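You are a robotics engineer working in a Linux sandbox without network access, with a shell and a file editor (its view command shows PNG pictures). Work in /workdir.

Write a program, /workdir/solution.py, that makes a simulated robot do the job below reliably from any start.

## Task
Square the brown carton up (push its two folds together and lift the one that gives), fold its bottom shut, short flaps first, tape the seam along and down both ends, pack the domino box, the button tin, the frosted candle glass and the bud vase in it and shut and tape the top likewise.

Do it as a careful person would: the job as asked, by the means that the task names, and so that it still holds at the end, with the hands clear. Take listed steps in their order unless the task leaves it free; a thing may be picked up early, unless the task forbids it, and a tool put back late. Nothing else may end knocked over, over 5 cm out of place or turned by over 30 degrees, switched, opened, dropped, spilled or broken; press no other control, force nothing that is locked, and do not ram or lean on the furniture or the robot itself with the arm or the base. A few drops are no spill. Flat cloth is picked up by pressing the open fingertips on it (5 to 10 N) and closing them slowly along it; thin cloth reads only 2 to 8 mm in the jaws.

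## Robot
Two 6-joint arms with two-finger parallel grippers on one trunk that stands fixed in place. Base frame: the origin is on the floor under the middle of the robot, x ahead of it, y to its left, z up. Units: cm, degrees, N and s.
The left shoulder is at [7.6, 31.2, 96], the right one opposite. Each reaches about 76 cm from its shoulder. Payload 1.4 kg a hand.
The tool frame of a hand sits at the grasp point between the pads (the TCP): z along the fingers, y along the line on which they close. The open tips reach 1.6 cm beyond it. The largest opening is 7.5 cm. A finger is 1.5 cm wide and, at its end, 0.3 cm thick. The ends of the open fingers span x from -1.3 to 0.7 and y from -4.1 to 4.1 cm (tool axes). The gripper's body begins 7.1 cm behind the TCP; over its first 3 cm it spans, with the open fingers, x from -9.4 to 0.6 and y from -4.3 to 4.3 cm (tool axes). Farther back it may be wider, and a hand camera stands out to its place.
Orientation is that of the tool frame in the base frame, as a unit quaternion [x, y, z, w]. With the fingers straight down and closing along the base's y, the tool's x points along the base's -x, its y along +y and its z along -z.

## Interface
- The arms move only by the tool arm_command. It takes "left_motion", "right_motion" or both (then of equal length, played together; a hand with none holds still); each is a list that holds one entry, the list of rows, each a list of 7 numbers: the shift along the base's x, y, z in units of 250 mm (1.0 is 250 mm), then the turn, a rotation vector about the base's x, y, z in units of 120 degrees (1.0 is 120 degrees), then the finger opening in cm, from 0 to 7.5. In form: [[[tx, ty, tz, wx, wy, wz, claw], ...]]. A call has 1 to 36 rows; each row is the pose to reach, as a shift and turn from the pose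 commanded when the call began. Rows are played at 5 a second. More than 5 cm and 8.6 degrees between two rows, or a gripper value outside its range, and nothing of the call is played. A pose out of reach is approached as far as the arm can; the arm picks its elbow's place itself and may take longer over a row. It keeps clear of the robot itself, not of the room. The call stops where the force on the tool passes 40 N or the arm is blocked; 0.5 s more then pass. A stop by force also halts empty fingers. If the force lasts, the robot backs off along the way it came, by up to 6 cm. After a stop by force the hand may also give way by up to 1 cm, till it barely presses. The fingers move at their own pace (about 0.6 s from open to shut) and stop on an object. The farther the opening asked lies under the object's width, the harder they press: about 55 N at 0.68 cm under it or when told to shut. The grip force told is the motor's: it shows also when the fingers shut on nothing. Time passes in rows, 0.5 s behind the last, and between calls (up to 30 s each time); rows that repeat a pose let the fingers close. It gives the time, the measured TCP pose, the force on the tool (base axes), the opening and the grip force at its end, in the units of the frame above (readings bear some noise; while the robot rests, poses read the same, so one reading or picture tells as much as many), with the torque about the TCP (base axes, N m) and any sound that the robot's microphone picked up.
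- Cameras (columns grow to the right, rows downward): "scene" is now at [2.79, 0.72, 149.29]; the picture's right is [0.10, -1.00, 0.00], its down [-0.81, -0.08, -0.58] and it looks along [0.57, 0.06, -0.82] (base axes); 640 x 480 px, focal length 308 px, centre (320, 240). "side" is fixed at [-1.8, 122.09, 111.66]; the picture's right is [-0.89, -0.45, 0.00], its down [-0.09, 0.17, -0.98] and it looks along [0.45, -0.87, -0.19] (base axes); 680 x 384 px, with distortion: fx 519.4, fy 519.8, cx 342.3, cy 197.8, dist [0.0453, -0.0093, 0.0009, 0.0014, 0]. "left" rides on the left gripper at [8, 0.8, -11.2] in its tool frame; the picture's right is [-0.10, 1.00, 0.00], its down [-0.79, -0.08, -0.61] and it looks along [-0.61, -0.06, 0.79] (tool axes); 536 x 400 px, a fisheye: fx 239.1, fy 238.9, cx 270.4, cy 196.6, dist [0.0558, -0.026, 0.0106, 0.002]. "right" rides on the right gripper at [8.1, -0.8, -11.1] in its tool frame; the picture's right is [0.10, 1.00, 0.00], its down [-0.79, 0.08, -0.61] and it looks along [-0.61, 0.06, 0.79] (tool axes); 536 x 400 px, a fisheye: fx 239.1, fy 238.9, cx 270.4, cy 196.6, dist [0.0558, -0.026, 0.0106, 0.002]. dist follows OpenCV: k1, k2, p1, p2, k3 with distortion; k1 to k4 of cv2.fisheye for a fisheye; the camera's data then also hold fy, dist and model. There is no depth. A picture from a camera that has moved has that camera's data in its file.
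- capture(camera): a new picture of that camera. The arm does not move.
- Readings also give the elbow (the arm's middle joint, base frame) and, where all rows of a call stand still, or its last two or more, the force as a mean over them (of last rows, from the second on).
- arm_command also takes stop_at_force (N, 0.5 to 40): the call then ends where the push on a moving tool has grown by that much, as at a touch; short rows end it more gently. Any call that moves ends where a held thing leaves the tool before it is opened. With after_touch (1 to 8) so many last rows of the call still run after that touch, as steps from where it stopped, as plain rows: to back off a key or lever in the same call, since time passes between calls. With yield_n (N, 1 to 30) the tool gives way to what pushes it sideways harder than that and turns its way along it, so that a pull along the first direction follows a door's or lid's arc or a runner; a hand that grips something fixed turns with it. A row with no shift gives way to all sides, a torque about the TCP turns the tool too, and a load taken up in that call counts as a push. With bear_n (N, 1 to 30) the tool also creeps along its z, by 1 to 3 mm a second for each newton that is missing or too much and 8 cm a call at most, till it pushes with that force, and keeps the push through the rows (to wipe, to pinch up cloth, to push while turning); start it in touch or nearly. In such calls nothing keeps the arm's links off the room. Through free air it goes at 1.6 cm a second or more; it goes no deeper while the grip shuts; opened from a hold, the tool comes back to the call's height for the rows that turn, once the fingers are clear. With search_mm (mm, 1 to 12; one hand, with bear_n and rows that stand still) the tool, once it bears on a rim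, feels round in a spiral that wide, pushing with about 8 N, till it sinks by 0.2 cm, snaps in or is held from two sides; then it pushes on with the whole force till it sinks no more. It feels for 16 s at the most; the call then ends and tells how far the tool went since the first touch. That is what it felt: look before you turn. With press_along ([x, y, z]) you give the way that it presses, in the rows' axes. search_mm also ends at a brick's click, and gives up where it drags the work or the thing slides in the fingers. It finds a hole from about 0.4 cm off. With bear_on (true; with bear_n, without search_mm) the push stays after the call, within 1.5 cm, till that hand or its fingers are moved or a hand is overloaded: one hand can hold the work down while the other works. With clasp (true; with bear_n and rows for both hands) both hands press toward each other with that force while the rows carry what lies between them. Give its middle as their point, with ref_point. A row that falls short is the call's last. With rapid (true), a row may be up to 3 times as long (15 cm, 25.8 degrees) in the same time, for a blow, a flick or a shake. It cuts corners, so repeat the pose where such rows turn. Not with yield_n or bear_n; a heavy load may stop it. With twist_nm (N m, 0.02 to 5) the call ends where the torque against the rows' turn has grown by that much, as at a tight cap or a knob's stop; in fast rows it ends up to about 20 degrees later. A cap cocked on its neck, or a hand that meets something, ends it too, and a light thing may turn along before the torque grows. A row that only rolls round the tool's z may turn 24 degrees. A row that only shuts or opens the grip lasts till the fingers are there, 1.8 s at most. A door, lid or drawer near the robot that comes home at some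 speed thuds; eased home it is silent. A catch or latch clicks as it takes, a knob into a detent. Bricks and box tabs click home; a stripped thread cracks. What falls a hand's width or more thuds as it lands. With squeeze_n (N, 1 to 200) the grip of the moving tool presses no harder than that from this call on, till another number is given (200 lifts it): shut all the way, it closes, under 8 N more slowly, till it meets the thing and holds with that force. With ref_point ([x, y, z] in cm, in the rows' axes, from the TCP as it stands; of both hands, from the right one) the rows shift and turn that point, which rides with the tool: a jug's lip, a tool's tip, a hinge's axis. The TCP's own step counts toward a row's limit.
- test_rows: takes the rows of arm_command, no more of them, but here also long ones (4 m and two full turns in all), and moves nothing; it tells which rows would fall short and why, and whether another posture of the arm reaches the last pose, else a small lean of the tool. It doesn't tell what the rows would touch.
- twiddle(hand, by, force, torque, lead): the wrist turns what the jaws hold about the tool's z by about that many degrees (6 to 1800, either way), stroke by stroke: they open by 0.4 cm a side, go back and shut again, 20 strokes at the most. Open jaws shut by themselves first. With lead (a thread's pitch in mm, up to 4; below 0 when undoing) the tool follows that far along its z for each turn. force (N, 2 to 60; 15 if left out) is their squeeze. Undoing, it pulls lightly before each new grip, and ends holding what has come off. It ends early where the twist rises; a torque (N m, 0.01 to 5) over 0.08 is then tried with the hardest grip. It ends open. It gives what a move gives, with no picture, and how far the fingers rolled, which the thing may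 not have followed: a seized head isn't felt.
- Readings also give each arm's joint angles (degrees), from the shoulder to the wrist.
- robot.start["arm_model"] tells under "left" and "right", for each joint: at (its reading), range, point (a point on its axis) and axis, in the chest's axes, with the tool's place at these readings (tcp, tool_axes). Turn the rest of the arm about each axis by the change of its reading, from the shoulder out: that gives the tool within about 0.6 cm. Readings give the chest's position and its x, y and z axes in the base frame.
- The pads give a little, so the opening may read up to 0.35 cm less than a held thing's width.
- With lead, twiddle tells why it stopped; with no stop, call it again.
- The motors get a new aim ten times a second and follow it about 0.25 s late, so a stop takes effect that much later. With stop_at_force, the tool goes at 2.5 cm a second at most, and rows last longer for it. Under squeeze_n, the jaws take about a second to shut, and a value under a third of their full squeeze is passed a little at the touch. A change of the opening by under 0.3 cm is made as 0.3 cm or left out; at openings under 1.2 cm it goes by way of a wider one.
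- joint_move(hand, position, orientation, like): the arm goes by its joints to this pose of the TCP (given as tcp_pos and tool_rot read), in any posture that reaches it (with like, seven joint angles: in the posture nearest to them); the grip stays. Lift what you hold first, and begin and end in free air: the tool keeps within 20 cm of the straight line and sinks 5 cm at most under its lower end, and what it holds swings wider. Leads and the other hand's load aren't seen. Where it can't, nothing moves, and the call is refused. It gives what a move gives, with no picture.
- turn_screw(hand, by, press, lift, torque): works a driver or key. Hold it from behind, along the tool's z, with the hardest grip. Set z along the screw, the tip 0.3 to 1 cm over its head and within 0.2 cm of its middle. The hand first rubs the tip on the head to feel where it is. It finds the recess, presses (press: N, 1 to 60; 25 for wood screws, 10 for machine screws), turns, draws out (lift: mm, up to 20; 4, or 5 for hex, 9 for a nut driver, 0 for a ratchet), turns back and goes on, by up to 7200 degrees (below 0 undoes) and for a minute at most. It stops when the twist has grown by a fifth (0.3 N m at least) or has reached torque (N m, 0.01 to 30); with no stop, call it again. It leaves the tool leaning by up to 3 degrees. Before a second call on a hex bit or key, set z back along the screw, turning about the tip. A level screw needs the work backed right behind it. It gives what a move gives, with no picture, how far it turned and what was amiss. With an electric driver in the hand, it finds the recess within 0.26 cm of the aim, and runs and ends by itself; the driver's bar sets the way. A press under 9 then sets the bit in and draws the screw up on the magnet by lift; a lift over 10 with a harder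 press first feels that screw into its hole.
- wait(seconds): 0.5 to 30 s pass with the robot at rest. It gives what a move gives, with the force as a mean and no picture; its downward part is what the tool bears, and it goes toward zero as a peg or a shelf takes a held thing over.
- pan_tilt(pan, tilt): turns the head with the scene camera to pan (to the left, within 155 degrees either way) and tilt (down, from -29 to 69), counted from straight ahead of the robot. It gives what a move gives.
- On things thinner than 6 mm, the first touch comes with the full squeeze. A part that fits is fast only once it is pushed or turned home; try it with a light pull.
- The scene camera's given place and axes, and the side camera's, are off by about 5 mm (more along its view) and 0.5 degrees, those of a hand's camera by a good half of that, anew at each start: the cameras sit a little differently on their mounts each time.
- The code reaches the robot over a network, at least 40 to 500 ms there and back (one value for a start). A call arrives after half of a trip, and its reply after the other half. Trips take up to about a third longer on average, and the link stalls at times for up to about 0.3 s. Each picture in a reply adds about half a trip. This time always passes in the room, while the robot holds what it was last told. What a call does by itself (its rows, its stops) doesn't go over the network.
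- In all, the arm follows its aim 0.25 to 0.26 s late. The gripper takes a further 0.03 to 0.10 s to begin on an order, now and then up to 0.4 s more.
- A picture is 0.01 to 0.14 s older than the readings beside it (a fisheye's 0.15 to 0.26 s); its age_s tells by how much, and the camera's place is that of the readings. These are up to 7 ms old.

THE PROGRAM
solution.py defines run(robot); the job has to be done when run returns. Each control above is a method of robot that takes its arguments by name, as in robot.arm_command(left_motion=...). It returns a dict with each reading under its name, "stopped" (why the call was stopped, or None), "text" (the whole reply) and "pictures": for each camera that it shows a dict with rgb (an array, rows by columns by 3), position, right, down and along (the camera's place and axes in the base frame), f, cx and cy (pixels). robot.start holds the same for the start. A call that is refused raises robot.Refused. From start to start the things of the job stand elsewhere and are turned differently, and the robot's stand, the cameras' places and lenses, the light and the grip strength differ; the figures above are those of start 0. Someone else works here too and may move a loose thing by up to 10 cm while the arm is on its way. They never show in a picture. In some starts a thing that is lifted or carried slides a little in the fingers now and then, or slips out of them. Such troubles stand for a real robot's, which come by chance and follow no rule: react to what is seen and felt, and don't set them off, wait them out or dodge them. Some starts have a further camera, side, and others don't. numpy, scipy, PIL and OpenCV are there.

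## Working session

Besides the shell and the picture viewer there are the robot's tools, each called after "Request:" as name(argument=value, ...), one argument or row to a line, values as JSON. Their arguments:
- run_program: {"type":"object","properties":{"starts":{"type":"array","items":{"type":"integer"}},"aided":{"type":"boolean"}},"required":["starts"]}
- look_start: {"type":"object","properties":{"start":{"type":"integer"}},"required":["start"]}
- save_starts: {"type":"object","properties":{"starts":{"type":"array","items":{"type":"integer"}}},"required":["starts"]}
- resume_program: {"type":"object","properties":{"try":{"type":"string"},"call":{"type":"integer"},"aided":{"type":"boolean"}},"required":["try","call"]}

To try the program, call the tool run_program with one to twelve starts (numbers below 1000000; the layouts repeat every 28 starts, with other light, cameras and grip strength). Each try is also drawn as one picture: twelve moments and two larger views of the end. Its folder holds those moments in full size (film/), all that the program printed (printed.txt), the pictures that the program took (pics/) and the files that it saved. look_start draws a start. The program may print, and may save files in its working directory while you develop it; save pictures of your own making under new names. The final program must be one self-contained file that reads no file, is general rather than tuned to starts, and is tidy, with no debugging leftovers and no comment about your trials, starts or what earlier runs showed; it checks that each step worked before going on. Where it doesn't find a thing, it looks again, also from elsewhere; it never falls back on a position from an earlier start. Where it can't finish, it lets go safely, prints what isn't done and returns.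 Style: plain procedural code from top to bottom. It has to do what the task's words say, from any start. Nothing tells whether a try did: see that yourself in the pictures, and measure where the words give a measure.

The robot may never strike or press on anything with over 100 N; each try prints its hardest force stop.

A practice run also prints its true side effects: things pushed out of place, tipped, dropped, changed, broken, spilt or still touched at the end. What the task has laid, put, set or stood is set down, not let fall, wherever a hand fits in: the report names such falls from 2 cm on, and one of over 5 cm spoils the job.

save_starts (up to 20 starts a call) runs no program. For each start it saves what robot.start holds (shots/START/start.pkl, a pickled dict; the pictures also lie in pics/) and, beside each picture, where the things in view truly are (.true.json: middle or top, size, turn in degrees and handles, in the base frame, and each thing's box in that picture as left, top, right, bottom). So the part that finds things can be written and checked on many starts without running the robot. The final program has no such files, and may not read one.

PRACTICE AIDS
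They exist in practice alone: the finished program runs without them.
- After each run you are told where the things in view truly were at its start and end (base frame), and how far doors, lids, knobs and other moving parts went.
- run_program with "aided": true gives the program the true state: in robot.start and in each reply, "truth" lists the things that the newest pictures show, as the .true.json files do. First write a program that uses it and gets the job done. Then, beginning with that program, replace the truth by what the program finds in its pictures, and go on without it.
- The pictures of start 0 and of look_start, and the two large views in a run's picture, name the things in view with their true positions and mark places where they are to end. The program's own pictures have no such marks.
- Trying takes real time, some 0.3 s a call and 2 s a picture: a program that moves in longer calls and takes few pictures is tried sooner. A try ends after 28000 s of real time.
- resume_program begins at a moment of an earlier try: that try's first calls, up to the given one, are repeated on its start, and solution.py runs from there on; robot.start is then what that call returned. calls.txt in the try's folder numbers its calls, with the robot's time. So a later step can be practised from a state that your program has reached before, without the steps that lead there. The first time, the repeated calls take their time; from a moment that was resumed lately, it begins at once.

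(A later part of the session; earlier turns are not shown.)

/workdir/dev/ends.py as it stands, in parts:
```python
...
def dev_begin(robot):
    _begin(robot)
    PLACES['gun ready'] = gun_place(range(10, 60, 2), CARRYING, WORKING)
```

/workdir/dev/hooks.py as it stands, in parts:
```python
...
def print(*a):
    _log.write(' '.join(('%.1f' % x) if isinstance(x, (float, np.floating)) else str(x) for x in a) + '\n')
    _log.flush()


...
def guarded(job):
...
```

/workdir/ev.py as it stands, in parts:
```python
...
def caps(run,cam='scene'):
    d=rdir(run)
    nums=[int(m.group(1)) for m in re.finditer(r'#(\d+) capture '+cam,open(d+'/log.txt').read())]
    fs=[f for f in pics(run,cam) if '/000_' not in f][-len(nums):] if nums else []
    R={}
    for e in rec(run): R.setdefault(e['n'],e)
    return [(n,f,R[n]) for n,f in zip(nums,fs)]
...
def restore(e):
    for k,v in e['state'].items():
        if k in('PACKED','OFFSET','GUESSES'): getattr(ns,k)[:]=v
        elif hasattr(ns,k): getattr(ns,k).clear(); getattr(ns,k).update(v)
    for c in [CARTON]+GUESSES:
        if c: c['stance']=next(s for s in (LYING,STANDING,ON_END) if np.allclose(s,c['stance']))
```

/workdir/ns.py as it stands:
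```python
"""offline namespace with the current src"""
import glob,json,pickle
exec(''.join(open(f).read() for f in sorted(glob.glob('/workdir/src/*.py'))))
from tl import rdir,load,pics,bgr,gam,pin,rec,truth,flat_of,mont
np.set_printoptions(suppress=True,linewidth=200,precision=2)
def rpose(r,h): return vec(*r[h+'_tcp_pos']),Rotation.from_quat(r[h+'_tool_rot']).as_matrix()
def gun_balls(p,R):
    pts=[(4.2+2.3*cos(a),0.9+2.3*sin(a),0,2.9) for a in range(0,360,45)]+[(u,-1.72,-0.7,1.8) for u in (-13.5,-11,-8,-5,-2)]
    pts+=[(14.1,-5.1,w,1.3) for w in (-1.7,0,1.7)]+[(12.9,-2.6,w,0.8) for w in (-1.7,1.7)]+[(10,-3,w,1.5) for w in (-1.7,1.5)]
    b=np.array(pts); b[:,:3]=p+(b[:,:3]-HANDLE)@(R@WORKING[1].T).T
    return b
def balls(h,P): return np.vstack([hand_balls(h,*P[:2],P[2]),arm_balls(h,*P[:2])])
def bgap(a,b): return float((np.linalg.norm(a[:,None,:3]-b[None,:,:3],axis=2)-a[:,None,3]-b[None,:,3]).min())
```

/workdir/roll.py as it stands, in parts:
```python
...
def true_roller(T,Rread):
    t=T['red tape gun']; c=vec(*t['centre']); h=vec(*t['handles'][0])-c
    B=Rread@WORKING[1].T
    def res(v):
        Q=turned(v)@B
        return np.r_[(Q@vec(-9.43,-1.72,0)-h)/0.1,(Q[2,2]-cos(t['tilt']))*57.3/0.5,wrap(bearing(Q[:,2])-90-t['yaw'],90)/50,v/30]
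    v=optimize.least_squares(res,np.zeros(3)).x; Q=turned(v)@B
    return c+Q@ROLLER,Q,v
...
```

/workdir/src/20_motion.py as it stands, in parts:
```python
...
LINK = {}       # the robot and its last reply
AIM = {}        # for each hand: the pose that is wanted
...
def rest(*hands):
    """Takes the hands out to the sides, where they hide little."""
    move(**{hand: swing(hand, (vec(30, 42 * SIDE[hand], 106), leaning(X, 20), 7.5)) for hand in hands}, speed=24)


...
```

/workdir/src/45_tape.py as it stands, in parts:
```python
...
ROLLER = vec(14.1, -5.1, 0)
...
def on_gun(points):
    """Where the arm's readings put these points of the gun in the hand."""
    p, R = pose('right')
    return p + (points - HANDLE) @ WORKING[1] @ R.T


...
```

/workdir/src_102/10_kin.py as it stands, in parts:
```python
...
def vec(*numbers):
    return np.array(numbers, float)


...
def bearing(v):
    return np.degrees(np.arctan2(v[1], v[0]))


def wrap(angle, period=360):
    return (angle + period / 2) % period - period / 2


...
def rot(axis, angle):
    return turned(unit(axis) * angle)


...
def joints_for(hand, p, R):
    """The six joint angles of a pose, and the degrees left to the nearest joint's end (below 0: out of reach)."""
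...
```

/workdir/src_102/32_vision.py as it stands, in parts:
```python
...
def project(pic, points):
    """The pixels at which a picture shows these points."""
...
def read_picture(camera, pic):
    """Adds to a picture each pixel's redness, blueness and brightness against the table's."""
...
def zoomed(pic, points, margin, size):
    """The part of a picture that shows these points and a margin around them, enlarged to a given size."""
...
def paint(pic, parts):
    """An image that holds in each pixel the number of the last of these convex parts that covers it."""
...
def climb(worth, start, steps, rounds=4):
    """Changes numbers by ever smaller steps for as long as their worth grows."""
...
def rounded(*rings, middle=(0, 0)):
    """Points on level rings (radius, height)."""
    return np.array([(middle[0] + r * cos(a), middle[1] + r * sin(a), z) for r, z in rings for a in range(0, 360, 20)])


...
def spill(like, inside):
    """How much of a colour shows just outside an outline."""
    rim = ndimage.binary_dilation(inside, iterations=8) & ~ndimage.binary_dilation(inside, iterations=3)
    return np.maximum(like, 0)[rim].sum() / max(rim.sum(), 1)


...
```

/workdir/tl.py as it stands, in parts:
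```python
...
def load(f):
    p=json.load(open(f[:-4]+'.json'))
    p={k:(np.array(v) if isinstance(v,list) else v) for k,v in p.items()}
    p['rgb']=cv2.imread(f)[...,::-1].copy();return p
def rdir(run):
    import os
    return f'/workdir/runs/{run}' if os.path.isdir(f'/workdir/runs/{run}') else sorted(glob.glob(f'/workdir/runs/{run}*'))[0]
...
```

```bash
cd /workdir && ./py roll.py 105_start44 200 330 | head -36 | cut -c1-150; echo; ./py roll.py 105_start40 200 360 | head -28 | cut -c1-150
```

```text
260 [-10.5 8.5 80. 0. 0. ] -> [ -0.3 -11.5 8.5]  TRUE [ -0.1 -11.6   8.2] w [-4. -1.] tilt 78  
261 [-10.5 8. 80. 0. 0. ] -> [ -0.2 -11.7 8.2]  TRUE [  0.  -11.7   7.9] w [-4. -1.] tilt 78  
263 [-15. 7. 82. 0. 0.] -> [ -0.1 -16.1 7.2]  TRUE [ -0.4 -16.1   7. ] w [-1. -1.] tilt 80  
264 [-14.5 0. 84. 0. 0. ] -> [ 0.1 -15.1 0.5]  TRUE [ -0.2 -14.9   0.3] w [-1. -1.] tilt 83  
265 [-14.5 -1.2 84. 0. 0. ] -> [ 0.2 -15.5 -0.3]  TRUE [  0.2 -15.4  -0.5] w [ 1. -2.] tilt 81  
266 [-12.6 -1.2 84. 7. 0. ] -> [ -0.6 -11.4 -2.3]  TRUE [ -1.  -12.5  -2.5] w [-1. -1.] tilt 85  
267 [-12.6 -0.2 84. 7. 0. ] -> [ -0.6 -11.2 -1.8]  TRUE [ -1.  -12.6  -2.3] w [-1. -1.] tilt 85  
268 [-12.6 0.8 84. 7. 0. ] -> [ -0.4 -11.2 -0.6]  TRUE [ -1.1 -12.5  -1.2] w [-2.  0.] tilt 85  
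269 [-12.6 1.8 84. 7. 0. ] -> [ -0.4 -11.1 0.3]  TRUE [ -1.  -12.6  -0.4] w [-2.  0.] tilt 85  
270 [-12.6 2.8 84. 7. 0. ] -> [ -0.1 -11. 1.4]  TRUE [ -0.8 -12.6   0.7] w [-2.  0.] tilt 85 ['rip'] 
271 [-12.6 3.8 84. 7. 0. ] -> [ -0.1 -10.9 2.2]  TRUE [ -0.9 -12.6   1.4] w [-4. -0.] tilt 85  
272 [-12.6 3.8 83. 1.5 0. ] -> [ 0.3 -12.3 2.8]  TRUE [ -0.1 -12.5   2.4] w [-2. -1.] tilt 84 ['rip'] 
273 [-12.6 4.6 83. 1.5 0. ] -> [ 0.3 -12.3 3.1]  TRUE [ -0.1 -12.5   2.7] w [-2. -1.] tilt 84  
274 [-12.6 5.4 83. 1.5 0. ] -> [ 0.3 -12.3 4.4]  TRUE [ -0.1 -12.4   4.1] w [-2. -1.] tilt 84  
275 [-12.6 6.2 83. 1.5 0. ] -> [ 0.2 -12.3 4.9]  TRUE [ -0.1 -12.6   4.5] w [-0. -1.] tilt 83  
276 [-12.6 7. 83. 1.5 0. ] -> [ 0.1 -12. 6.4]  TRUE [ -0.2 -12.3   6. ] w [-0. -1.] tilt 83  
277 [-9.6 6.9 80. 0. 0.5] -> [ 0.3 -10.9 6.9]  TRUE [ -0.  -10.8   6.5] w [-1. -2.] tilt 77  
278 [-9.6 6.9 80. 0. 0.5] -> [ 0.2 -10.4 6.9]  TRUE [ -0.2 -10.2   6.5] w [-1. -2.] tilt 77  
279 [-9.6 6.9 80. 0. 0.5] -> [ 0.2 -10.1 6.9]  TRUE [-0.3 -9.8  6.5] w [-1. -2.] tilt 77  
280 [-9.6 6.9 80. 0. 0.5] -> [-0. -9.8 6.9]  TRUE [-0.4 -9.5  6.5] w [-1. -2.] tilt 77  
281 [-9.4 6.7 77. 0. 4. ] -> [-0.3 -8.9 6.7]  TRUE [-0.6 -8.9  6.6] w [-1. -2.] tilt 74 ['snap, rip'] 
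282 [-9.2 6.7 75. 0. 8. ] -> [-0.3 -8.7 6.5]  TRUE [-0.5 -8.5  6.5] w [-0. -2.] tilt 73  
283 [-6. 6.7 73. 0. 9. ] -> [-0.1 -6.8 6.5]  TRUE [-0.5 -6.9  6.5] w [-0. -2.] tilt 69 ['rip'] 
284 [-3. 6.7 72. 0. 9. ] -> [ 0.1 -3.2 6.4]  TRUE [-0.4 -3.2  6.5] w [-0. -2.] tilt 69 ['rip'] 
288 [ 3. 6.7 55. 0. 9. ] -> [0. 3.5 6.3]  TRUE [-0.2  3.5  6.4] w [-1. -2.] tilt 52 ['rip, rip'] 
289 [ 7. 6.7 46. 0. 9. ] -> [0. 7.3 6.3]  TRUE [-0.4  7.2  6.4] w [-1. -2.] tilt 43 ['rip'] 
290 [10.8 6.7 41. 0. 9. ] -> [-0.3 10.9 6.2]  TRUE [-1.  10.8  6.4] w [-0. -1.] tilt 39 ['rip'] 
291 [12.8 6.7 40. 0. 2. ] -> [-0.4 13.9 5. ]  TRUE [-1.5 13.9  4.8] w [-1.  0.] tilt 40  
292 [14.2 6.7 38. 0. 0. ] -> [ 1. 15. 6.8]  TRUE [-0.2 15.   6.7] w [-1. -3.] tilt 37  
293 [14.2 3.8 38. 0. 0. ] -> [ 0.4 14.5 3.8]  TRUE [-0.7 14.9  3.5] w [-2. -2.] tilt 37  
294 [13.4 3.6 38. 0. 0. ] -> [ 0.5 13.4 4. ]  TRUE [-0.7 13.6  3.8] w [-1. -3.] tilt 36  
295 [12.6 3.6 38. -7. 0. ] -> [-0.8 11.7 4.4]  TRUE [-1.4 12.7  4. ] w [ 0. -3.] tilt 36 ['rip'] 
296 [12.6 1.5 41. -7. 0. ] -> [-0.6 11.6 1.3]  TRUE [-1.2 12.6  0.8] w [ 0. -2.] tilt 39 ['rip'] 
297 [12.6 0.2 41. -7. 0. ] -> [-0.3 11.6 0.1]  TRUE [-1.  12.6 -0.3] w [ 0. -2.] tilt 39  
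298 [12.6 0.3 46. -6. 0. ] -> [-0.1 11.6 0.2]  TRUE [-0.9 12.6 -0.4] w [-0. -2.] tilt 44  
299 [12.6 0.3 51. -6. 0. ] -> [-0. 11.5 0.2]  TRUE [-0.8 12.5 -0.3] w [ 0. -2.] tilt 48 ['snap'] 

239 [-10.5 8.5 80. 0. 0. ] -> [ 0.4 -10.8 9.3]  TRUE [ -1.4 -10.1   9.3] w [ 6. -2.] tilt 77  
240 [-10.5 8. 80. 0. 0. ] -> [ 0.3 -10.9 8.8]  TRUE [ -1.4 -10.2   8.8] w [ 5. -2.] tilt 76  
242 [-15. 7. 82. 0. 0.] -> [ -0.5 -12.8 6.4]  TRUE [ -0.9 -13.1   6.5] w [ 2. -3.] tilt 78  
243 [-14.5 0. 84. 0. 0. ] -> [ 0.3 -14. 0.4]  TRUE [  0.2 -14.3   0.3] w [ 4. -3.] tilt 81  
244 [-14.5 -1.2 84. 0. 0. ] -> [ 0.6 -14.8 0.8]  TRUE [  0.2 -15.1   0.7] w [-0. -3.] tilt 79  
245 [-12.6 -1.2 84. 7. 0. ] -> [ -0.1 -10.8 -1.6]  TRUE [ -0.8 -12.6  -1.6] w [-1. -2.] tilt 81  
246 [-12.6 -0.2 84. 7. 0. ] -> [ -0.3 -10.5 -1. ]  TRUE [ -0.5 -12.6  -1.4] w [ 0. -2.] tilt 82  
247 [-12.6 0.8 84. 7. 0. ] -> [ -0.4 -10.3 0.1]  TRUE [ -0.3 -12.5  -0.2] w [ 2. -2.] tilt 82  
248 [-12.6 1.8 84. 7. 0. ] -> [ -0.3 -10.2 1.2]  TRUE [ -0.4 -12.6   0.7] w [ 0. -2.] tilt 82 ['rip'] 
249 [-12.6 2.8 84. 7. 0. ] -> [ -0.2 -10.2 1.8]  TRUE [ -0.6 -12.6   1.3] w [-1. -1.] tilt 82  
250 [-12.6 3.8 84. 7. 0. ] -> [ 0.2 -10.3 2.5]  TRUE [ -0.1 -12.3   1.9] w [ 1. -2.] tilt 84 ['rip'] 
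251 [-12.6 3.8 83. 1.5 0. ] -> [ 0.1 -11.6 3.1]  TRUE [ -0.2 -12.6   3.1] w [-2. -1.] tilt 81  
252 [-12.6 4.6 83. 1.5 0. ] -> [ -0. -11.6 4.1]  TRUE [ -0.3 -12.5   4.1] w [-2. -1.] tilt 81  
253 [-12.6 5.4 83. 1.5 0. ] -> [ 0.4 -11.5 4.7]  TRUE [  0.2 -12.5   4.6] w [-1. -2.] tilt 81  
254 [-12.6 6.2 83. 1.5 0. ] -> [ 0.5 -11.5 5. ]  TRUE [  0.5 -12.5   4.9] w [ 0. -3.] tilt 80  
255 [-12.6 7. 83. 1.5 0. ] -> [ 0.2 -11. 5.9]  TRUE [  0.4 -11.9   5.9] w [-2. -3.] tilt 80  
256 [-9.6 6.9 80. 0. 0.5] -> [ 0. -10. 6.6]  TRUE [-0.  -9.7  6.6] w [-1. -2.] tilt 75  
257 [-9.6 6.9 80. 0. 0.5] -> [ 0.1 -10.1 6.6]  TRUE [-0.1 -9.8  6.6] w [ 1. -2.] tilt 75  
258 [-9.6 6.9 80. 0. 0.5] -> [-0.1 -9.8 6.6]  TRUE [-0.2 -9.5  6.6] w [-1. -2.] tilt 75  
259 [-9.4 6.7 77. 0. 4. ] -> [-0.2 -9.3 6.3]  TRUE [-0.5 -9.1  6.5] w [-1. -1.] tilt 72  
260 [-9.2 6.7 75. 0. 8. ] -> [-0.5 -8.8 6.1]  TRUE [-0.7 -8.6  6.5] w [-1. -1.] tilt 70 ['rip'] 
261 [-6. 6.7 73. 0. 9. ] -> [-0.3 -6.5 6. ]  TRUE [-0.7 -6.5  6.5] w [-0. -1.] tilt 67 ['rip'] 
262 [-3. 6.7 72. 0. 9. ] -> [-0.1 -2.9 5.9]  TRUE [-0.6 -2.8  6.5] w [-0. -1.] tilt 67 ['rip'] 
266 [ 3. 6.7 55. 0. 9. ] -> [-0.1 3.5 6. ]  TRUE [-0.2  3.8  6.5] w [-1. -2.] tilt 51 ['rip, rip'] 
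267 [ 7. 6.7 46. 0. 9. ] -> [0. 7.2 5.9]  TRUE [-0.4  7.8  6.4] w [-1. -2.] tilt 42 ['rip'] 
268 [10.8 6.7 41. 0. 9. ] -> [-5.3 15.9 -3.6]  TRUE [-6.  16.4 -3.7] w [-1. 11.] tilt 48 ['rip, snap'] 
291 [-10.5 8.5 80. 0. 0. ] -> [ 0.5 -10.6 9.8]  TRUE [  2.6 -11.1   9.3] w [-1. -4.] tilt 75  
292 [-10.5 8. 80. 0. 0. ] -> [ 0.3 -10.7 8.8]  TRUE [  2.3 -11.2   8.2] w [-0. -3.] tilt 76  
```

```bash
cd /workdir && grep -n 'out of reach' runs/105_start44/log.txt | head -8 | cut -c1-520; sed -n 250,256p runs/105_start44/log.txt | cut -c1-300; ./py - <<'E'
from ev import *
for e in rec('105_start44'):
    if e['n'] in (145,146):
        print(e['n'], e['r']['text'][:900] if e['n']==146 else ''); p,R=e['state']['SENT']['right'][:2]; print(joints_for('right',p,R), joints_for('right',*e['aim']['right'][:2]), e['r']['right_joint angles'])
E
```

```text
256:#146 t=298 | R [50.5 -2.9 98. ] e[0.2 0.6 1.5] r[ 3. -1.  1.] F[ 0. -0. -3.] g3.96  ["right hand out of reach, approached as far as the arm can: row 1 (row 1: the arm can't take that pose from this posture; short by 0.0 cm and 3.0 degre"]
258:Trouble: a pose was out of reach
576:#301 t=588 | R [ 20.2 -17.4 120.4] e[ 1.1 -0.4 -0.1] r[-0. -2. -3.] F[-4. -1. -1.] g2.18  ["right hand out of reach, approached as far as the arm can: row 15 (row 15: the arm can't take that pose from this posture; short by 0.5 cm and 1.0 deg"]
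578:Trouble: a pose was out of reach
579:#302 t=591 | L [47.5  5.5 94.2] e[ 4.9 -4.1 -9.8] r[ 0. 10. -0.] F[ 2. 20. 30.] g7.46 | R [ 19.2 -16.9 123.4] e[0.1 2.8 7.4] r[  9. -11.  13.] F[-12. -31. -13.] g2.18  ['right hand out of reach, approached as far as the arm can: row 10 (row 10: joint 5 at its end (1 is at the shoulder); short by 0.8 cm and 1.0 degrees)']
580:Trouble: a pose was out of reach
581:#303 t=593 | L [49.2  3.8 93.5] e[  7.3  -6.7 -10.5] r[-3. 10. -1.] F[ 3. 26. 33.] g7.46 | R [ 18.9 -16.4 125.7] e[0.5 2.8 9.7] r[10. -8.  2.] F[-163.  -89. -212.] g2.18  ['left hand out of reach, approached as far as the arm can: row 3 (row 3: joint 4 at its end (1 is at the shoulder); short by 0.9 cm and 1.0 degrees)']
582:Trouble: a pose was out of reach
     wall 85.5 bot -1 -4 48 0 [42.3 -2.5 86.9] -3.3
#143 t=289 | L [ 39.9   7.7 102.5] e[-0.1  0.   0. ] r[ 0.  1. -0.] F[ 1. -0. -0.] g3.98  
#144 t=293 | L [40.3  3.6 89.9] e[ 1.1 -2.5  2.3] r[-7. -2. -1.] F[ 1.  3. -6.] g3.98  
     wall 87.1 bot -1 -6 117 0 [42.2 -2.5 86.6] -2.6
#145 t=297 | L [ 40.   12.8 104.1] e[ 0.1  0.2 -0.3] r[ 0.  1. -0.] F[0. 0. 1.] g3.98  
     wall 86.8 bot -1 -5 67 0 [42.1 -2.5 86.8] -2.6
#146 t=298 | R [50.5 -2.9 98. ] e[0.2 0.6 1.5] r[ 3. -1.  1.] F[ 0. -0. -3.] g3.96  ["right hand out of reach, approached as far as the arm can: row 1 (row 1: the arm can't take that pose from this posture; short by 0.0 cm and 3.0 degre"]
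145 
(array([ 19.9 ,  47.83,  45.59,  68.44,  42.4 , -59.87]), np.float64(19.56384676088166)) (array([ 19.83,  49.1 ,  45.  ,  69.64,  41.65, -59.56]), np.float64(18.36461910868732)) [19.7, 48.8, 0.0, 43.3, 69.5, 39.4, -59.6]
146 time: 298.3
left_tcp_pos: [39.98, 12.83, 104.26]
left_tool_rot: [0.663, 0.667, -0.249, 0.232]
left_force: [-1.8, -0.8, -3.0]
left_mean force: [-1.37, -0.42, -2.33]
left_moment: [0.02, -0.03, 0.05]
left_gripper_width: 3.98
left_gripper_force: 0.0
left_joint angles: [16.1, 17.1, 0.0, 73.2, 78.1, 51.7, -69.6]
left_elbow: [15.41, 27.31, 121.19]
right_tcp_pos: [50.49, -2.89, 97.97]
right_tool_rot: [-0.622, 0.643, 0.349, 0.28]
right_force: [-0.1, 0.0, 1.2]
right_mean force: [0.19, 0.1, 0.12]
right_moment: [0.0, -0.01, -0.03]
right_gripper_width: 3.96
right_gripper_force: 0.1
right_joint angles: [19.7, 48.8, 0.0, 43.3, 69.5, 39.2, -59.5]
right_elbow: [26.6, -22.61, 113.4]
right hand out of reach, approached as far as the arm can: row 1 (row 1: the arm can't take that pose from this posture; short by 0.0 cm and 3.0 degrees)
right joints allow a turn about the tool's z of: [30.0, -50.0]
chest pos
(array([ 19.74,  48.78,  43.4 ,  69.43,  39.21, -59.57]), np.float64(18.57066621617588)) (array([ 19.74,  48.78,  43.4 ,  69.43,  39.21, -59.57]), np.float64(18.57066621617588)) [19.7, 48.8, 0.0, 43.3, 69.5, 39.2, -59.5]
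```

```bash
cd /workdir && cat > dev/e16.py <<'E'


def run(robot):
    dev_begin(robot)
    def show(tag, r):
        print(tag, r['time'], r['right_tcp_pos'], r['left_tcp_pos'], [l for l in r['text'].split('\n') if 'reach' in l or 'commanded' in l])
    rest('left', 'right')
    show('rest', LINK['reply'])
    n = 12
    out = [[0.19 * k, 0, 0, 0, 0, 0, 7.5] for k in range(1, n + 1)]
    back = out[-2::-1] + [[0, 0, 0, 0, 0, 0, 7.5]]
    up = [[0, 0, 0.01 * k, 0, 0, 0, 7.5] for k in range(1, 2 * n + 1)]
    r = robot.arm_command(right_motion=[out + back], left_motion=[up]); show('out and back', r)
    r = robot.arm_command(right_motion=[[[-0.1 * k, 0, 0, 0, 0, 0, 7.5] for k in range(1, 5)]]); show('back 10', r)
    p, R = AIM['right'][:2]
    r = robot.joint_move(hand='right', position=p.tolist(), orientation=Rotation.from_matrix(R).as_quat().tolist(), like=r['right_joint angles']); show('joint', r)
    print(r['text'][-400:])
    r = robot.joint_move(hand='right', position=p.tolist(), orientation=Rotation.from_matrix(R).as_quat().tolist(), like=r['right_joint angles']); show('joint', r)
    print(p, r['right_joint angles'], joints_for('right', p, R))


run = guarded(run)
E
python build.py dev/e16.py
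```

```text
(no output)
```

Request:
run_program(
  starts=[30],
  aided=true,
)

```text
start 30: the program ran to its end; ended at 8 s after 5 calls; force stops 0; side effects: none; picture: runs/106_start30/film.png
truly, at the start (base frame, cm): brown carton middle [45.9, 0.6, 74.2], turned -94.0 degrees; domino box middle [76.9, 38.0, 75.7], turned -177.0 degrees; brown carton inside top [41.4, 0.9, 81.8], turned -94.0 degrees; button tin middle [66.2, 24.9, 75.7], turned 152.0 degrees; frosted candle glass middle [71.4, -9.8, 77.2], turned 155.0 degrees; bud vase middle [73.3, -26.9, 77.6], turned -66.0 degrees; brown carton back bottom flap middle [35.9, -13.7, 75.1], turned to 0.0 degrees (shut 90.0, open 0.0); brown carton front bottom flap middle [37.0, 1.2, 74.2], turned to 0.0 degrees (shut 90.0, open 0.0); brown carton left bottom flap middle [37.6, 4.7, 74.8], turned to 0.0 degrees (shut 90.0, open 0.0); short shaker middle [42.5, 40.0, 76.7], turned -101.0 degrees; brown carton back wall middle [44.7, -14.4, 75.1], turned to 178.0 degrees (shut 90.0, open 0.0); brown carton left wall middle [46.1, 4.1, 74.8], turned to 2.0 degrees (shut 90.0, open 0.0); tall shaker middle [46.5, 26.0, 78.7], turned -81.0 degrees; brown carton back top flap middle [53.6, -15.0, 75.1], turned to 0.0 degrees (shut 90.0, open 0.0); brown carton front top flap middle [54.7, -0.1, 74.2], turned to 0.0 degrees (shut 90.0, open 0.0); brown carton left top flap middle [54.6, 3.4, 74.8], turned to 0.0 degrees (shut 90.0, open 0.0)
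truly, at the end (base frame, cm): brown carton middle [45.9, 0.6, 74.2], turned -94.0 degrees; domino box middle [76.9, 38.0, 75.7], turned -177.0 degrees; brown carton inside top [41.4, 0.9, 81.8], turned -94.0 degrees; button tin middle [66.2, 24.9, 75.7], turned 152.0 degrees; frosted candle glass middle [71.4, -9.8, 77.2], turned 155.0 degrees; bud vase middle [73.3, -26.9, 77.6], turned -66.0 degrees; short shaker middle [42.5, 40.0, 76.7], turned -101.0 degrees; tall shaker middle [46.5, 26.0, 78.7], turned -81.0 degrees; red tape gun middle [54.9, -40.8, 76.9], turned 6.0 degrees; brown carton right bottom flap middle [36.0, -17.3, 74.4], turned to -0.0 degrees (shut 90.0, open 0.0); brown carton right wall middle [44.5, -17.9, 74.4], turned to 2.0 degrees (shut 90.0, open 0.0); brown carton back bottom flap middle [35.9, -13.7, 75.1], turned to 0.0 degrees (shut 90.0, open 0.0); brown carton back wall middle [44.7, -14.4, 75.1], turned to 178.0 degrees (shut 90.0, open 0.0)
truly, parts that move: brown carton back bottom flap turns from 90 (shut) to 0 (open) degrees: 0 at the start, 0 to 0 on the way, 0 at the end; brown carton front bottom flap turns from 90 (shut) to 0 (open) degrees: 0 at the start, 0 to 0 on the way, 0 at the end; brown carton left bottom flap turns from 90 (shut) to 0 (open) degrees: 0 at the start, 0 to 0 on the way, 0 at the end; brown carton back wall turns from 90 (shut) to 0 (open) degrees: 178 at the start, 178 to 178 on the way, 178 at the end; brown carton left wall turns from 90 (shut) to 0 (open) degrees: 2 at the start, 2 to 2 on the way, 2 at the end; brown carton back top flap turns from 90 (shut) to 0 (open) degrees: 0 at the start, 0 to 0 on the way, 0 at the end; brown carton front top flap turns from 90 (shut) to 0 (open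) degrees: 0 at the start, 0 to 0 on the way, 0 at the end; brown carton left top flap turns from 90 (shut) to 0 (open) degrees: 0 at the start, 0 to 0 on the way, 0 at the end
```

```bash
cd /workdir && cut -c1-420 runs/106_start30/log.txt
```

```text
#1 t=3 | L [ 29.8  41.8 106.1] e[-0.2 -0.2  0.1] r[-0.  0.  0.] F[ 1.  0. -1.] g7.51 | R [ 29.6 -42.1 106. ] e[-0.3 -0.1  0. ] r[ 0.  1. -1.] F[ 1.  0. -1.] g7.51  
rest 3.2 [29.65, -42.1, 106.02] [29.79, 41.84, 106.1] []
out and back 4.6 [48.17, -41.72, 105.8] [29.82, 41.79, 107.42] ['right hand out of reach, approached as far as the arm can: row 4 (row 4: joint 4 at its end (1 is at the shoulder); short by 1.0 cm and 0.0 degrees)']
back 10 6.0 [37.45, -41.51, 105.69] [29.78, 41.75, 107.43] []
joint 7.0 [30.04, -42.18, 106.55] [29.78, 41.75, 107.43] []
 -42.18, 106.55]
right_tool_rot: [0.01, 0.984, -0.009, 0.179]
right_force: [1.5, -0.3, 2.9]
right_moment: [-0.05, 0.03, -0.04]
right_gripper_width: 7.51
right_gripper_force: 0.1
right_joint angles: [-28.0, -6.3, 0.0, 90.5, 76.9, 81.6, -25.5]
right_elbow: [5.2, -29.6, 122.2]
chest position: [0.0, 0.0, 96.02]
chest axes: [[1.0, 0.0, 0.0], [0.0, 1.0, 0.0], [0.0, 0.0, 1.0]]
head pan, tilt: [0.9, 53.7]
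joint 7.8 [29.99, -42.12, 106.39] [29.78, 41.75, 107.44] []
[ 30. -42. 106.] [-28.1, -6.3, 0.0, 90.8, 76.9, 81.3, -26.0] (array([-28.1,  -6. ,  91.4,  76.7,  80.7, -26.7]), np.float64(11.250060240081382))
END 1 t=3
```

```bash
cd /workdir && cat runs/0[5-9]*/log.txt runs/10*/log.txt | grep -o 'out of reach.*' | sed -E 's/[0-9.]+/N/g' | cut -c1-130 | sort | uniq -c | sort -rn | head; cat runs/0[5-9]*/log.txt runs/10*/log.txt | grep -o 'stopped in.*' | sed -E 's/[0-9.]+/N/g' | cut -c1-110 | sort | uniq -c | sort -rn | head -8; grep -n -B2 -A6 'stopped in' runs/105_start31/log.txt | grep '#' | cut -c1-260 | head -12
```

```text
     16 out of reach, approached as far as the arm can: row N (row N: the arm would meet the other arm; short by N cm and N degrees)']
     12 out of reach
      7 out of reach, approached as far as the arm can: row N (row N: joint N at its end (N is at the shoulder); short by N cm and N degre
      4 out of reach, approached as far as the arm can: row N (row N: the arm can't take that pose from this posture; short by N cm and N 
      3 out of reach, approached as far as the arm can: row N (row N: the arm is stretched; short by N cm and N degrees)']
      1 out of reach, approached as far as the arm can: row N (row N: the arm would meet the robot's body; short by N cm and N degrees)"]
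      1 out of reach, approached as far as the arm can: row N (row N: the arm would meet the other arm; short by N cm and N degrees)', 'th
      1 out of reach, approached as far as the arm can: row N (row N: the arm would meet the other arm; short by N cm and N degrees)', 'ri
     10 stopped in row N (right hand): the arm was blocked; the commanded pose is now the measured one
      7 stopped in row N (right hand): the arm was blocked; the commanded pose is now the measured ['the right forearm
      4 stopped in row N (left hand): the held thing left the tool; the commanded pose is now the measured one
      4 stopped in row N (left hand): the held thing left the tool; the commanded pose is now the  
      3 stopped in row N (right hand): the force on the tool passed its limit at N N (the reading 
      3 stopped in row N (right hand): the arm was blocked; the commanded pose is now the measure ['the right forearm 
      3 stopped in row N (right hand): the arm was blocked (forearm on something outside); the commanded pose is now t
      3 stopped in row N (right hand): the arm was blocked (forearm on something outside); the co ['the right forearm 
793:#382 t=640 | L [41.3 -5.1 92.5] e[  1.5   0.5 -11.5] r[ 5. -0. -0.] F[-28.  16.  36.] g7.50 | R [ 58.2  -7.3 114.8] e[ 2.3  3.5 -1.2] r[-1.  1. -0.] F[ -7. -14.   2.] g2.18 stopped in row 2 (left hand): the force on the tool passed its limit at 60 N (the r
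795-#383 t=643 | L [ 39.7  -4.6 103.5] e[-0.1 -0.3 -0.5] r[-1.  1.  0.] F[-1.  2.  1.] g7.50 | R [ 56.4 -10.2 116.6] e[0.3 0.3 0.6] r[ 1. -2.  1.] F[-1. -1. -1.] g2.18  
796-#384 t=650 | R [ 38.7 -41.9 105.1] e[ 6.5  4.1 20.2] r[ -4. -16.  32.] F[ 51.   4. -72.] g2.18  
797-#385 t=653 | R [ 32.4 -45.8  85.9] e[0.3 0.2 1. ] r[-0. -1.  1.] F[ 3.  0. -7.] g2.18  
798-#386 t=655 | R [ 32.6 -46.1  81. ] e[ 0.5 -0.1  1.1] r[-1. -1.  1.] F[ 4.  0. -8.] g2.18  
799-#387 t=656 | R [ 32.9 -46.4  76.9] e[ 0.8 -0.4  1.2] r[-1. -2.  1.] F[  4.   1. -10.] g2.18  
800-#388 t=657 | R [ 32.4 -46.3  77.2] e[ 0.3 -0.2  0.5] r[-1. -0.  1.] F[ 2.  1. -4.] g2.18  
```

```bash
cd /workdir && sed -n 778,793p runs/105_start31/log.txt | cut -c1-230; ./py - <<'E'
from ev import *
for e in rec('105_start31'):
    if e['n'] in (380,381,382): print(e['n'], e['r']['left_force'], e['r'].get('stopped'))
E
```

```text
#375 capture scene
    see 7127/0.96 (1) [49.6 -6.4 86.6] turn 86.9 shear -2.0 flaps [50.0, 40.0, 90.0, 93.0] ERR [-0.1 -0.   0. ] -0.3 max 0.4
     wall 87.4 bot 38 - 95 -
#376 t=629 | L [ 42.6  -5.8 103.7] e[-0.1 -0.2  0. ] r[-0.  0.  0.] F[0. 0. 0.] g7.50 | R [ 56.1 -19.9 112.6] e[ -1.  -12.3  -2.2] r[ -1.  47. -33.] F[26. 39. -3.] g2.18  
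#377 t=632 | L [ 42.6  -5.8 103.7] e[-0.  -0.2  0. ] r[-0.  0.  0.] F[-0.  0.  0.] g7.50 | R [ 57.   -7.7 115.7] e[-0.1 -0.1  0.9] r[ 0. -2. -0.] F[-1.  0. -1.] g2.18  
#378 t=637 | L [41.4 -6.4 93.5] e[ 5.6 -7.3 10.1] r[-21. -16.   3.] F[  3.   1. -19.] g5.59  
     wall 87.4 bot 40 47 92 91 [51.  -0.5 86.7] -85.5
#379 t=638 | R [ 57.6  -7.8 115.6] e[-0.6 -1.2  2.1] r[ 1. -2. -1.] F[ 2.  5. -3.] g2.18  
ROLL [-10.5   8.5  80.    0.    0. ] -> [-0.8 -8.6  9.3] trim [0.3 0.  0. ] 
#380 t=638 | R [ 58.   -7.6 115.7] e[-0.5 -1.4  2.5] r[ 1. -2. -1.] F[ 2.  5. -4.] g2.18  
ROLL [-10.5   8.   80.    0.    0. ] -> [-0.5 -9.3  9.4] trim [0.5 0.  0. ] 
#381 capture scene
held 4.2 [51.1 -0.6 96.1 -2.  90.  90.  90.  90. ] [1.5 5.9 9.2]
IN 
Trouble: the flaps do not lie shut
#382 t=640 | L [41.3 -5.1 92.5] e[  1.5   0.5 -11.5] r[ 5. -0. -0.] F[-28.  16.  36.] g7.50 | R [ 58.2  -7.3 114.8] e[ 2.3  3.5 -1.2] r[-1.  1. -0.] F[ -7. -14.   2.] g2.18 stopped in row 2 (left hand): the force on the tool passe
380 [-3.0, 1.2, 20.2] None
381 [-3.0, 1.2, 20.2] None
382 [-0.1, 0.4, 1.1] stopped in row 2 (left hand): the force on the tool passed its limit at 60 N (the readings are from after the stop); the commanded pose is now the measured one
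```

```bash
cd /workdir && for s in 31 5 40 44; do echo == $s; grep -E '^\(array' runs/105_start$s/log.txt | head -1; ./py - <<E
from ev import *
L=open('/workdir/runs/105_start$s/log.txt').read()
ns_=[int(m.group(1)) for m in re.finditer(r'MARK 13 seal  (\d+)',L)][:3]
R={}
for e in rec('105_start$s'): R[e['n']]=e
for a in ns_:
    for n in range(a+2,a+13):
        if n in R and n-a in (2,5,6,8,9,10,12):
            e=R[n]; t=e['truth']['red tape gun']; p,Q=rpose(e['r'],'right'); print(n,'gun',t['centre'],t['yaw'],t['tilt'],'hand yaw %.0f aim %.0f'%(bearing(-Q[:,0]),bearing(-e['aim']['right'][1][:,0])),'g %.1f'%e['r']['right_gripper_width'])
    break
E
done
```

```text
== 31
(array([ 37.1, -45.3]), 5) (array([ 35.9, -43. ]), 28)
315 gun [37.1, -45.2, 76.9] 6.0 0 hand yaw -0 aim -0 g 7.5
318 gun [37.1, -45.2, 76.9] 6.0 0 hand yaw 7 aim 6 g 7.5
319 gun [37.1, -45.1, 76.9] 8.0 0 hand yaw 7 aim 6 g 2.2
321 gun [35.5, -43.3, 80.7] 38.0 1 hand yaw 37 aim 38 g 2.2
322 gun [35.6, -43.3, 77.0] 39.0 1 hand yaw 38 aim 38 g 2.2
323 gun [35.7, -43.3, 77.0] 39.0 1 hand yaw 38 aim 38 g 2.2
325 gun [35.8, -43.4, 76.9] 39.0 0 hand yaw 38 aim 38 g 7.5
== 5
(array([ 43.6, -46.8]), 5) (array([ 41.9, -44.1]), 34)
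230 gun [44.5, -47.1, 76.9] 10.0 0 hand yaw 0 aim -0 g 7.5
233 gun [44.5, -47.1, 76.9] 10.0 0 hand yaw 11 aim 11 g 7.5
234 gun [44.6, -47.6, 76.9] 15.0 0 hand yaw 11 aim 11 g 2.2
236 gun [42.5, -44.0, 79.9] 37.0 5 hand yaw 33 aim 34 g 2.2
237 gun [43.3, -44.0, 77.4] 39.0 5 hand yaw 35 aim 34 g 2.2
238 gun [43.4, -44.0, 77.4] 39.0 5 hand yaw 34 aim 34 g 2.2
240 gun [43.4, -44.3, 76.9] 39.0 0 hand yaw 35 aim 34 g 7.5
== 40
(array([ 48.6, -51.3]), 5) (array([ 46.9, -48.6]), 34)
214 gun [47.9, -52.1, 76.9] 6.0 0 hand yaw 0 aim -0 g 7.5
217 gun [47.9, -52.1, 76.9] 6.0 0 hand yaw 8 aim 7 g 7.5
218 gun [48.0, -52.3, 76.9] 7.0 0 hand yaw 7 aim 7 g 2.2
220 gun [46.4, -49.1, 80.3] 35.0 4 hand yaw 34 aim 34 g 2.2
221 gun [46.7, -49.2, 77.3] 35.0 4 hand yaw 35 aim 34 g 2.2
222 gun [46.7, -49.2, 77.3] 35.0 4 hand yaw 35 aim 34 g 2.2
224 gun [46.7, -48.9, 76.9] 34.0 0 hand yaw 35 aim 34 g 7.5
== 44
(array([ 39.6, -46.8]), 5) (array([ 38.2, -44.4]), 30)
221 gun [39.8, -47.1, 76.9] 6.0 0 hand yaw -0 aim -0 g 7.5
224 gun [39.8, -47.1, 76.9] 6.0 0 hand yaw 6 aim 6 g 7.5
225 gun [39.9, -47.5, 76.9] 7.0 0 hand yaw 6 aim 6 g 2.2
227 gun [38.4, -45.3, 80.0] 29.0 1 hand yaw 29 aim 30 g 2.2
228 gun [38.8, -45.3, 77.0] 31.0 1 hand yaw 31 aim 30 g 2.2
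229 gun [38.8, -45.3, 77.0] 31.0 1 hand yaw 31 aim 30 g 2.2
231 gun [38.9, -45.4, 76.9] 31.0 0 hand yaw 31 aim 30 g 7.5
```

```bash
cd /workdir && cat > t.py <<'E'
from ev import *
from roll import true_roller
out=[]
for run,n in (('105_start5',271),('105_start44',262),('105_start40',241),('104_start30',None)):
    C=caps(run); L=open(rdir(run)+'/log.txt').read()
    n=n or int(re.search(r'MARK aim (\d+)',L).group(1))
    _,f,e=[c for c in C if c[0]==n][0]; restore(e); raw=load(f); p=read_picture('scene',raw); LINK['reply']=e['r']
    r,Q,v=true_roller(e['truth'],rpose(e['r'],'right')[1])
    c=project(p,on_gun(ROLLER)); h=28; k=380/2/h
    a=cv2.warpAffine(gam(bgr(raw['rgb']),0.7),np.column_stack([np.eye(2),h-c])*k,(380,380),flags=cv2.INTER_CUBIC)
    for pts,col in ((on_gun(ROLLER + rounded((1.35, -2.4), (1.35, 2.4))),(255,0,0)),(r+rounded((1.35, -2.4), (1.35, 2.4))@Q.T,(0,255,0))):
        q=(project(p,pts)-c+h)*k; cv2.polylines(a,[cv2.convexHull(q.astype(np.int32))],True,col,1)
    out.append(a)
cv2.imwrite('v/a.png',np.hstack(out))
E
./py t.py
```

```text
(no output)
```

View /workdir/v/a.png

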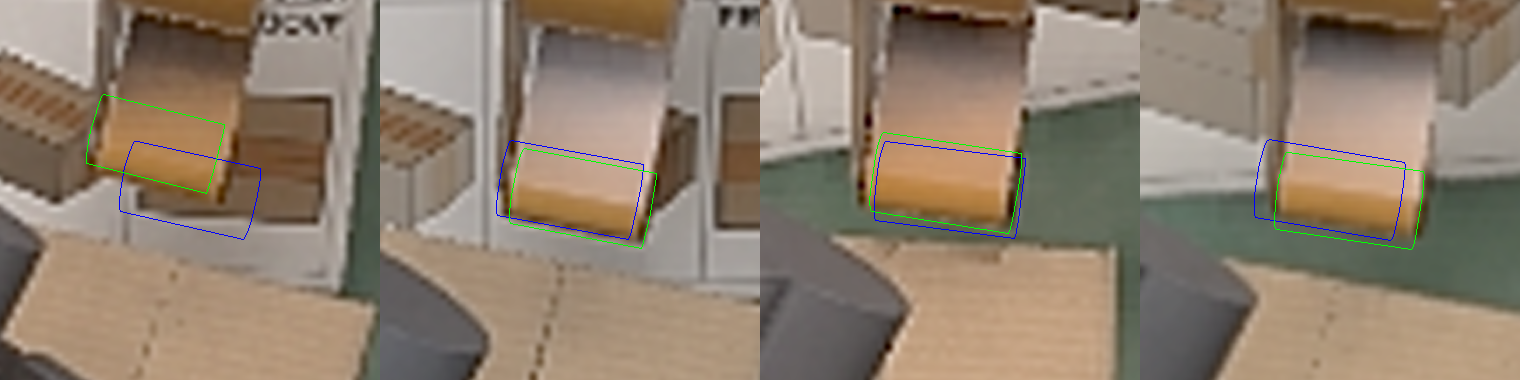

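```bash
cd /workdir && cat > t.py <<'E'
from ev import *
from roll import true_roller
out=[]
for run,n in (('105_start5',271),('105_start44',262),('105_start40',241),('104_start30',None)):
    C=caps(run); L=open(rdir(run)+'/log.txt').read()
    n=n or int(re.search(r'MARK aim (\d+)',L).group(1))
    _,f,e=[c for c in C if c[0]==n][0]; restore(e); raw=load(f); p=read_picture('scene',raw); LINK['reply']=e['r']
    c=project(p,on_gun(ROLLER))+vec(0,-15); h=48; k=380/2/h
    M=np.column_stack([np.eye(2),h-c])*k
    a=cv2.warpAffine(gam(bgr(raw['rgb']),0.7),M,(380,380),flags=cv2.INTER_CUBIC)
    t=cv2.warpAffine(p['tints'],M,(380,380))
    b=cv2.applyColorMap(np.clip(-t[...,1]*255/0.8,0,255).astype(np.uint8),cv2.COLORMAP_JET)
    out.append(np.vstack([a,b]))
cv2.imwrite('v/a.png',np.hstack(out))
E
./py t.py
```

```text
(no output)
```

View /workdir/v/a.png

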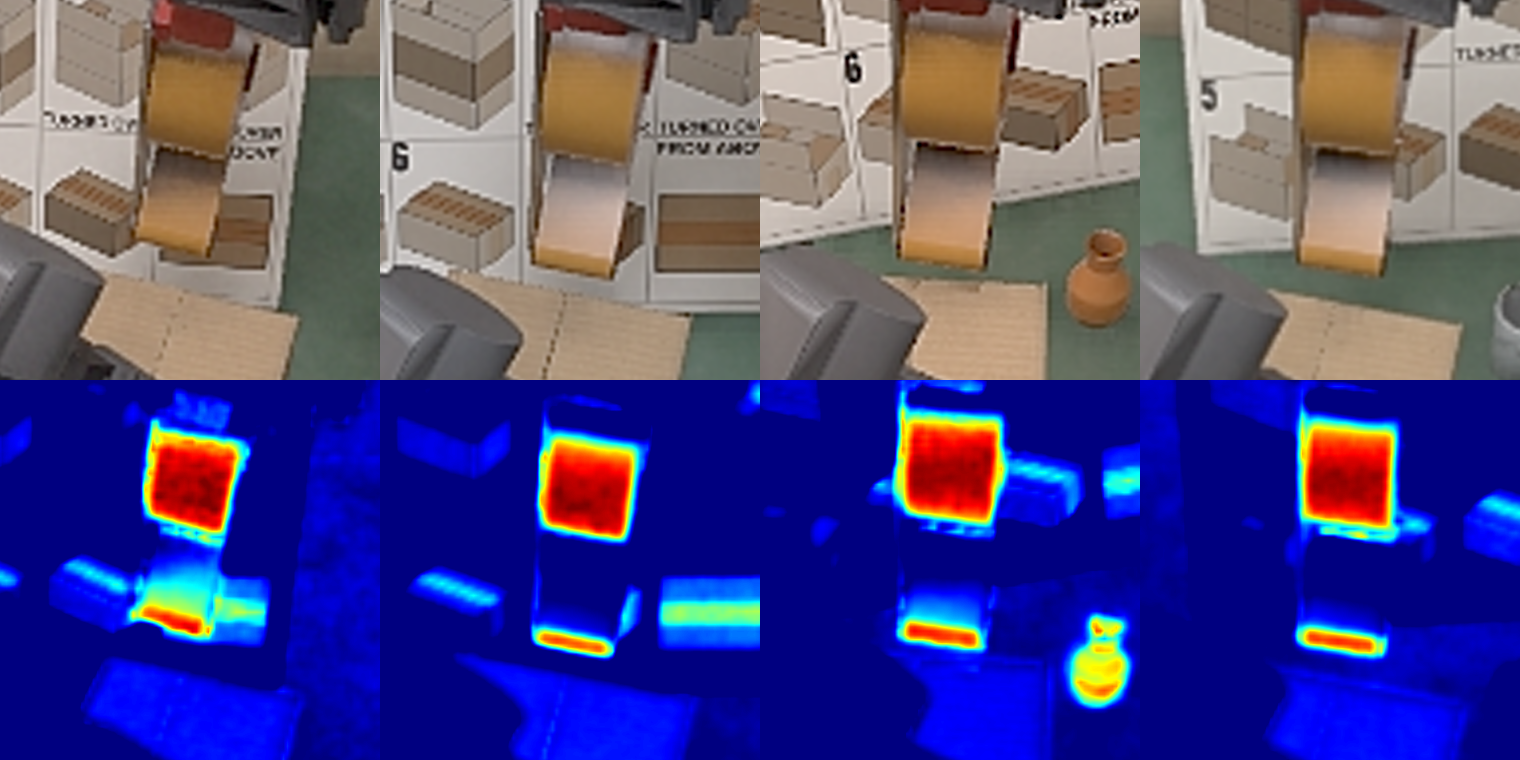

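```bash
cd /workdir && cat > t.py <<'E'
from ev import *
from roll import true_roller
def roller_astray(pic, A):
    band = on_gun(ROLLER + rounded((0.5, -2.4), (0.5, 2.4), middle=(0.85, -0.3)))
    view = zoomed(pic, band, 5, 220)
    like = np.clip(-5 * view['tints'][..., 1] - 2, -1, 1)
    def worth(off):
        inside = paint(view, [band + A @ vec(*off, 0)]) > 0
        return like[inside].mean() - spill(like, inside) - 0.03 * np.abs(off).sum()
    return max((climb(worth, start, vec(0.8, 0.8)) for start in itertools.product((-2, 0, 2), np.arange(-3, 3.1))), key=lambda found: found[1])
import time
for run in ('105_start5','105_start44','105_start40','105_start31','104_start30','103_start30','102_start30'):
    C=caps(run); L=open(rdir(run)+'/log.txt').read()
    for m in re.finditer(r'#(\d+) capture scene\nheld (\S+) \[([^\]]*)\]',L):
        n=int(m.group(1)); num=vec(*map(float,m.group(3).split()))
        _,f,e=[c for c in C if c[0]==n][0]; restore(e); raw=load(f); p=read_picture('scene',raw); LINK['reply']=e['r']
        T=e['truth']; r,Q,v=true_roller(T,rpose(e['r'],'right')[1])
        f_,k=vec(*T['brown carton']['centre']),vec(*T['brown carton back wall']['centre']); mt=(f_+k)/2
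        At=rot(Z,num[2]+wrap(bearing(k-f_)-num[2],180)); A=rot(Z,num[2]); mid=vec(*num[:2],mt[2])
        t=time.time(); off,shows=roller_astray(p,A)
        est=A.T@(on_gun(ROLLER)-mid)+vec(*off,0); tru=At.T@(r-mt)
        print(run,n,'held',m.group(2),'off',off.round(2).tolist(),'%.2f'%shows,'est-true',(est-tru).round(2).tolist(),'carton err',(At.T@(mid-mt)).round(2).tolist()[:2],'%.1f'%(num[2]-bearing(At[:,0])),'%.1fs'%(time.time()-t))
E
./py t.py
```

```text
105_start5 271 held 9.2 off [1.4, -1.6] 0.60 est-true [-0.6, 0.4, 0.35] carton err [-0.09, 0.28] 0.3 0.4s
105_start5 342 held 9.2 off [2.8, -1.5] 0.56 est-true [-0.55, 0.45, 0.48] carton err [-0.11, 0.33] 1.0 0.5s
105_start5 399 held 9.0 off [1.3, -1.6] 0.58 est-true [-0.49, 0.42, 0.46] carton err [-0.08, 0.24] 0.8 0.4s
105_start5 468 held 9.0 off [3.6, -1.4] 0.54 est-true [-0.52, 0.36, 0.44] carton err [-0.14, 0.27] 1.0 0.5s
105_start5 525 held 9.0 off [2.7, -1.5] 0.55 est-true [-0.71, 0.54, 0.46] carton err [-0.09, 0.29] 0.9 0.5s
105_start5 597 held 9.0 off [1.4, -1.7] 0.60 est-true [-0.25, 0.15, 0.38] carton err [-0.15, 0.32] 0.4 0.4s
105_start44 262 held 8.1 off [-0.2, 0.0] 0.43 est-true [0.09, 0.04, 0.33] carton err [-0.0, -0.0] 0.9 0.4s
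105_start40 241 held 6.3 off [0.5, -0.6] 0.67 est-true [0.18, -0.18, -0.05] carton err [0.16, -0.14] 0.1 0.4s
105_start40 293 held 6.8 off [1.2, 0.0] 0.59 est-true [0.17, 0.58, 0.62] carton err [0.16, -0.13] 0.4 0.3s
105_start40 350 held 6.9 off [0.2, -0.3] 0.65 est-true [0.47, 0.28, 0.22] carton err [-0.03, -0.3] -0.7 0.4s
105_start40 400 held 6.2 off [1.2, -0.1] 0.57 est-true [0.8, 0.59, 0.31] carton err [-0.18, -0.36] -1.9 0.4s
105_start40 484 held 4.7 off [0.4, -0.4] 0.59 est-true [0.67, 0.43, 0.16] carton err [-0.13, -0.36] -1.2 0.4s
105_start40 509 held 4.9 off [0.9, -0.5] 0.42 est-true [0.31, 0.08, -0.03] carton err [-0.18, -0.36] -1.5 0.4s
105_start40 548 held 5.0 off [0.4, -0.4] 0.30 est-true [0.09, 0.21, 0.0] carton err [0.01, -0.3] -0.9 0.4s
105_start40 573 held 4.4 off [0.1, -0.2] -0.13 est-true [0.12, 0.54, 0.34] carton err [-0.04, -0.5] -1.4 0.4s
105_start31 356 held 4.4 off [0.0, 0.2] -0.53 est-true [1.23, -0.25, -0.29] carton err [-0.5, -0.2] -2.2 0.4s
105_start31 381 held 4.2 off [0.0, -0.0] -1.00 est-true [-0.24, 0.05, 0.24] carton err [-0.16, -0.09] 1.6 0.4s
105_start31 407 held 4.2 off [0.0, -0.0] -1.00 est-true [2.19, 0.11, 0.0] carton err [-0.2, -0.06] 2.3 0.3s
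105_start31 432 held 5.0 off [-1.8, 0.5] 0.61 est-true [-0.11, 0.68, -0.07] carton err [0.02, -0.15] 0.8 0.4s
105_start31 457 held 8.9 off [-1.0, 0.7] 0.70 est-true [-0.18, 0.56, 0.26] carton err [0.05, -0.04] 1.2 0.5s
105_start31 528 held 9.1 off [-0.4, 1.1] 0.50 est-true [-0.2, 1.03, 0.33] carton err [0.07, -0.14] 0.7 0.4s
105_start31 600 held 9.1 off [-0.9, 1.1] 0.47 est-true [-0.09, 0.76, 0.1] carton err [0.01, -0.05] 0.8 0.4s
104_start30 247 held 8.6 off [-0.5, -0.2] 0.59 est-true [-0.19, 0.29, 0.4] carton err [0.31, -0.44] 0.4 0.4s
```

```bash
cd /workdir && ls runs/105_start44/film | head -20; ls runs/105_start44/pics | tail -5; ls runs/104_start30/pics | tail -12; cat dev/ends.py
```

```text
00_0s.png
01_41s.png
02_122s.png
03_188s.png
04_219s.png
05_306s.png
06_379s.png
07_440s.png
08_484s.png
09_548s.png
10_647s.png
11_676s.png
362_scene.png
364_right.json
364_right.png
375_scene.json
375_scene.png
340_scene.json
340_scene.png
353_scene.json
353_scene.png
364_scene.json
364_scene.png
365_scene.json
365_scene.png
367_left.json
367_left.png
369_right.json
369_right.png
def ends():
    mid, A = see_carton()
    for hand in SIDE:
        out = SIDE[hand] * A[:, 1]
        move(**{hand: swing(hand, (vec(*(mid + 21 * out)[:2], 88), leaning(-out, 15), 7.5))})
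        snap(hand)
    rest('left', 'right')
_turn_over = turn_over
def turn_over():
    done = _turn_over()
    if done: ends()
    return done
DEV['last'] = 14
run = guarded(run)
_begin = dev_begin
def dev_begin(robot):
    _begin(robot)
    PLACES['gun ready'] = gun_place(range(10, 60, 2), CARRYING, WORKING)
```

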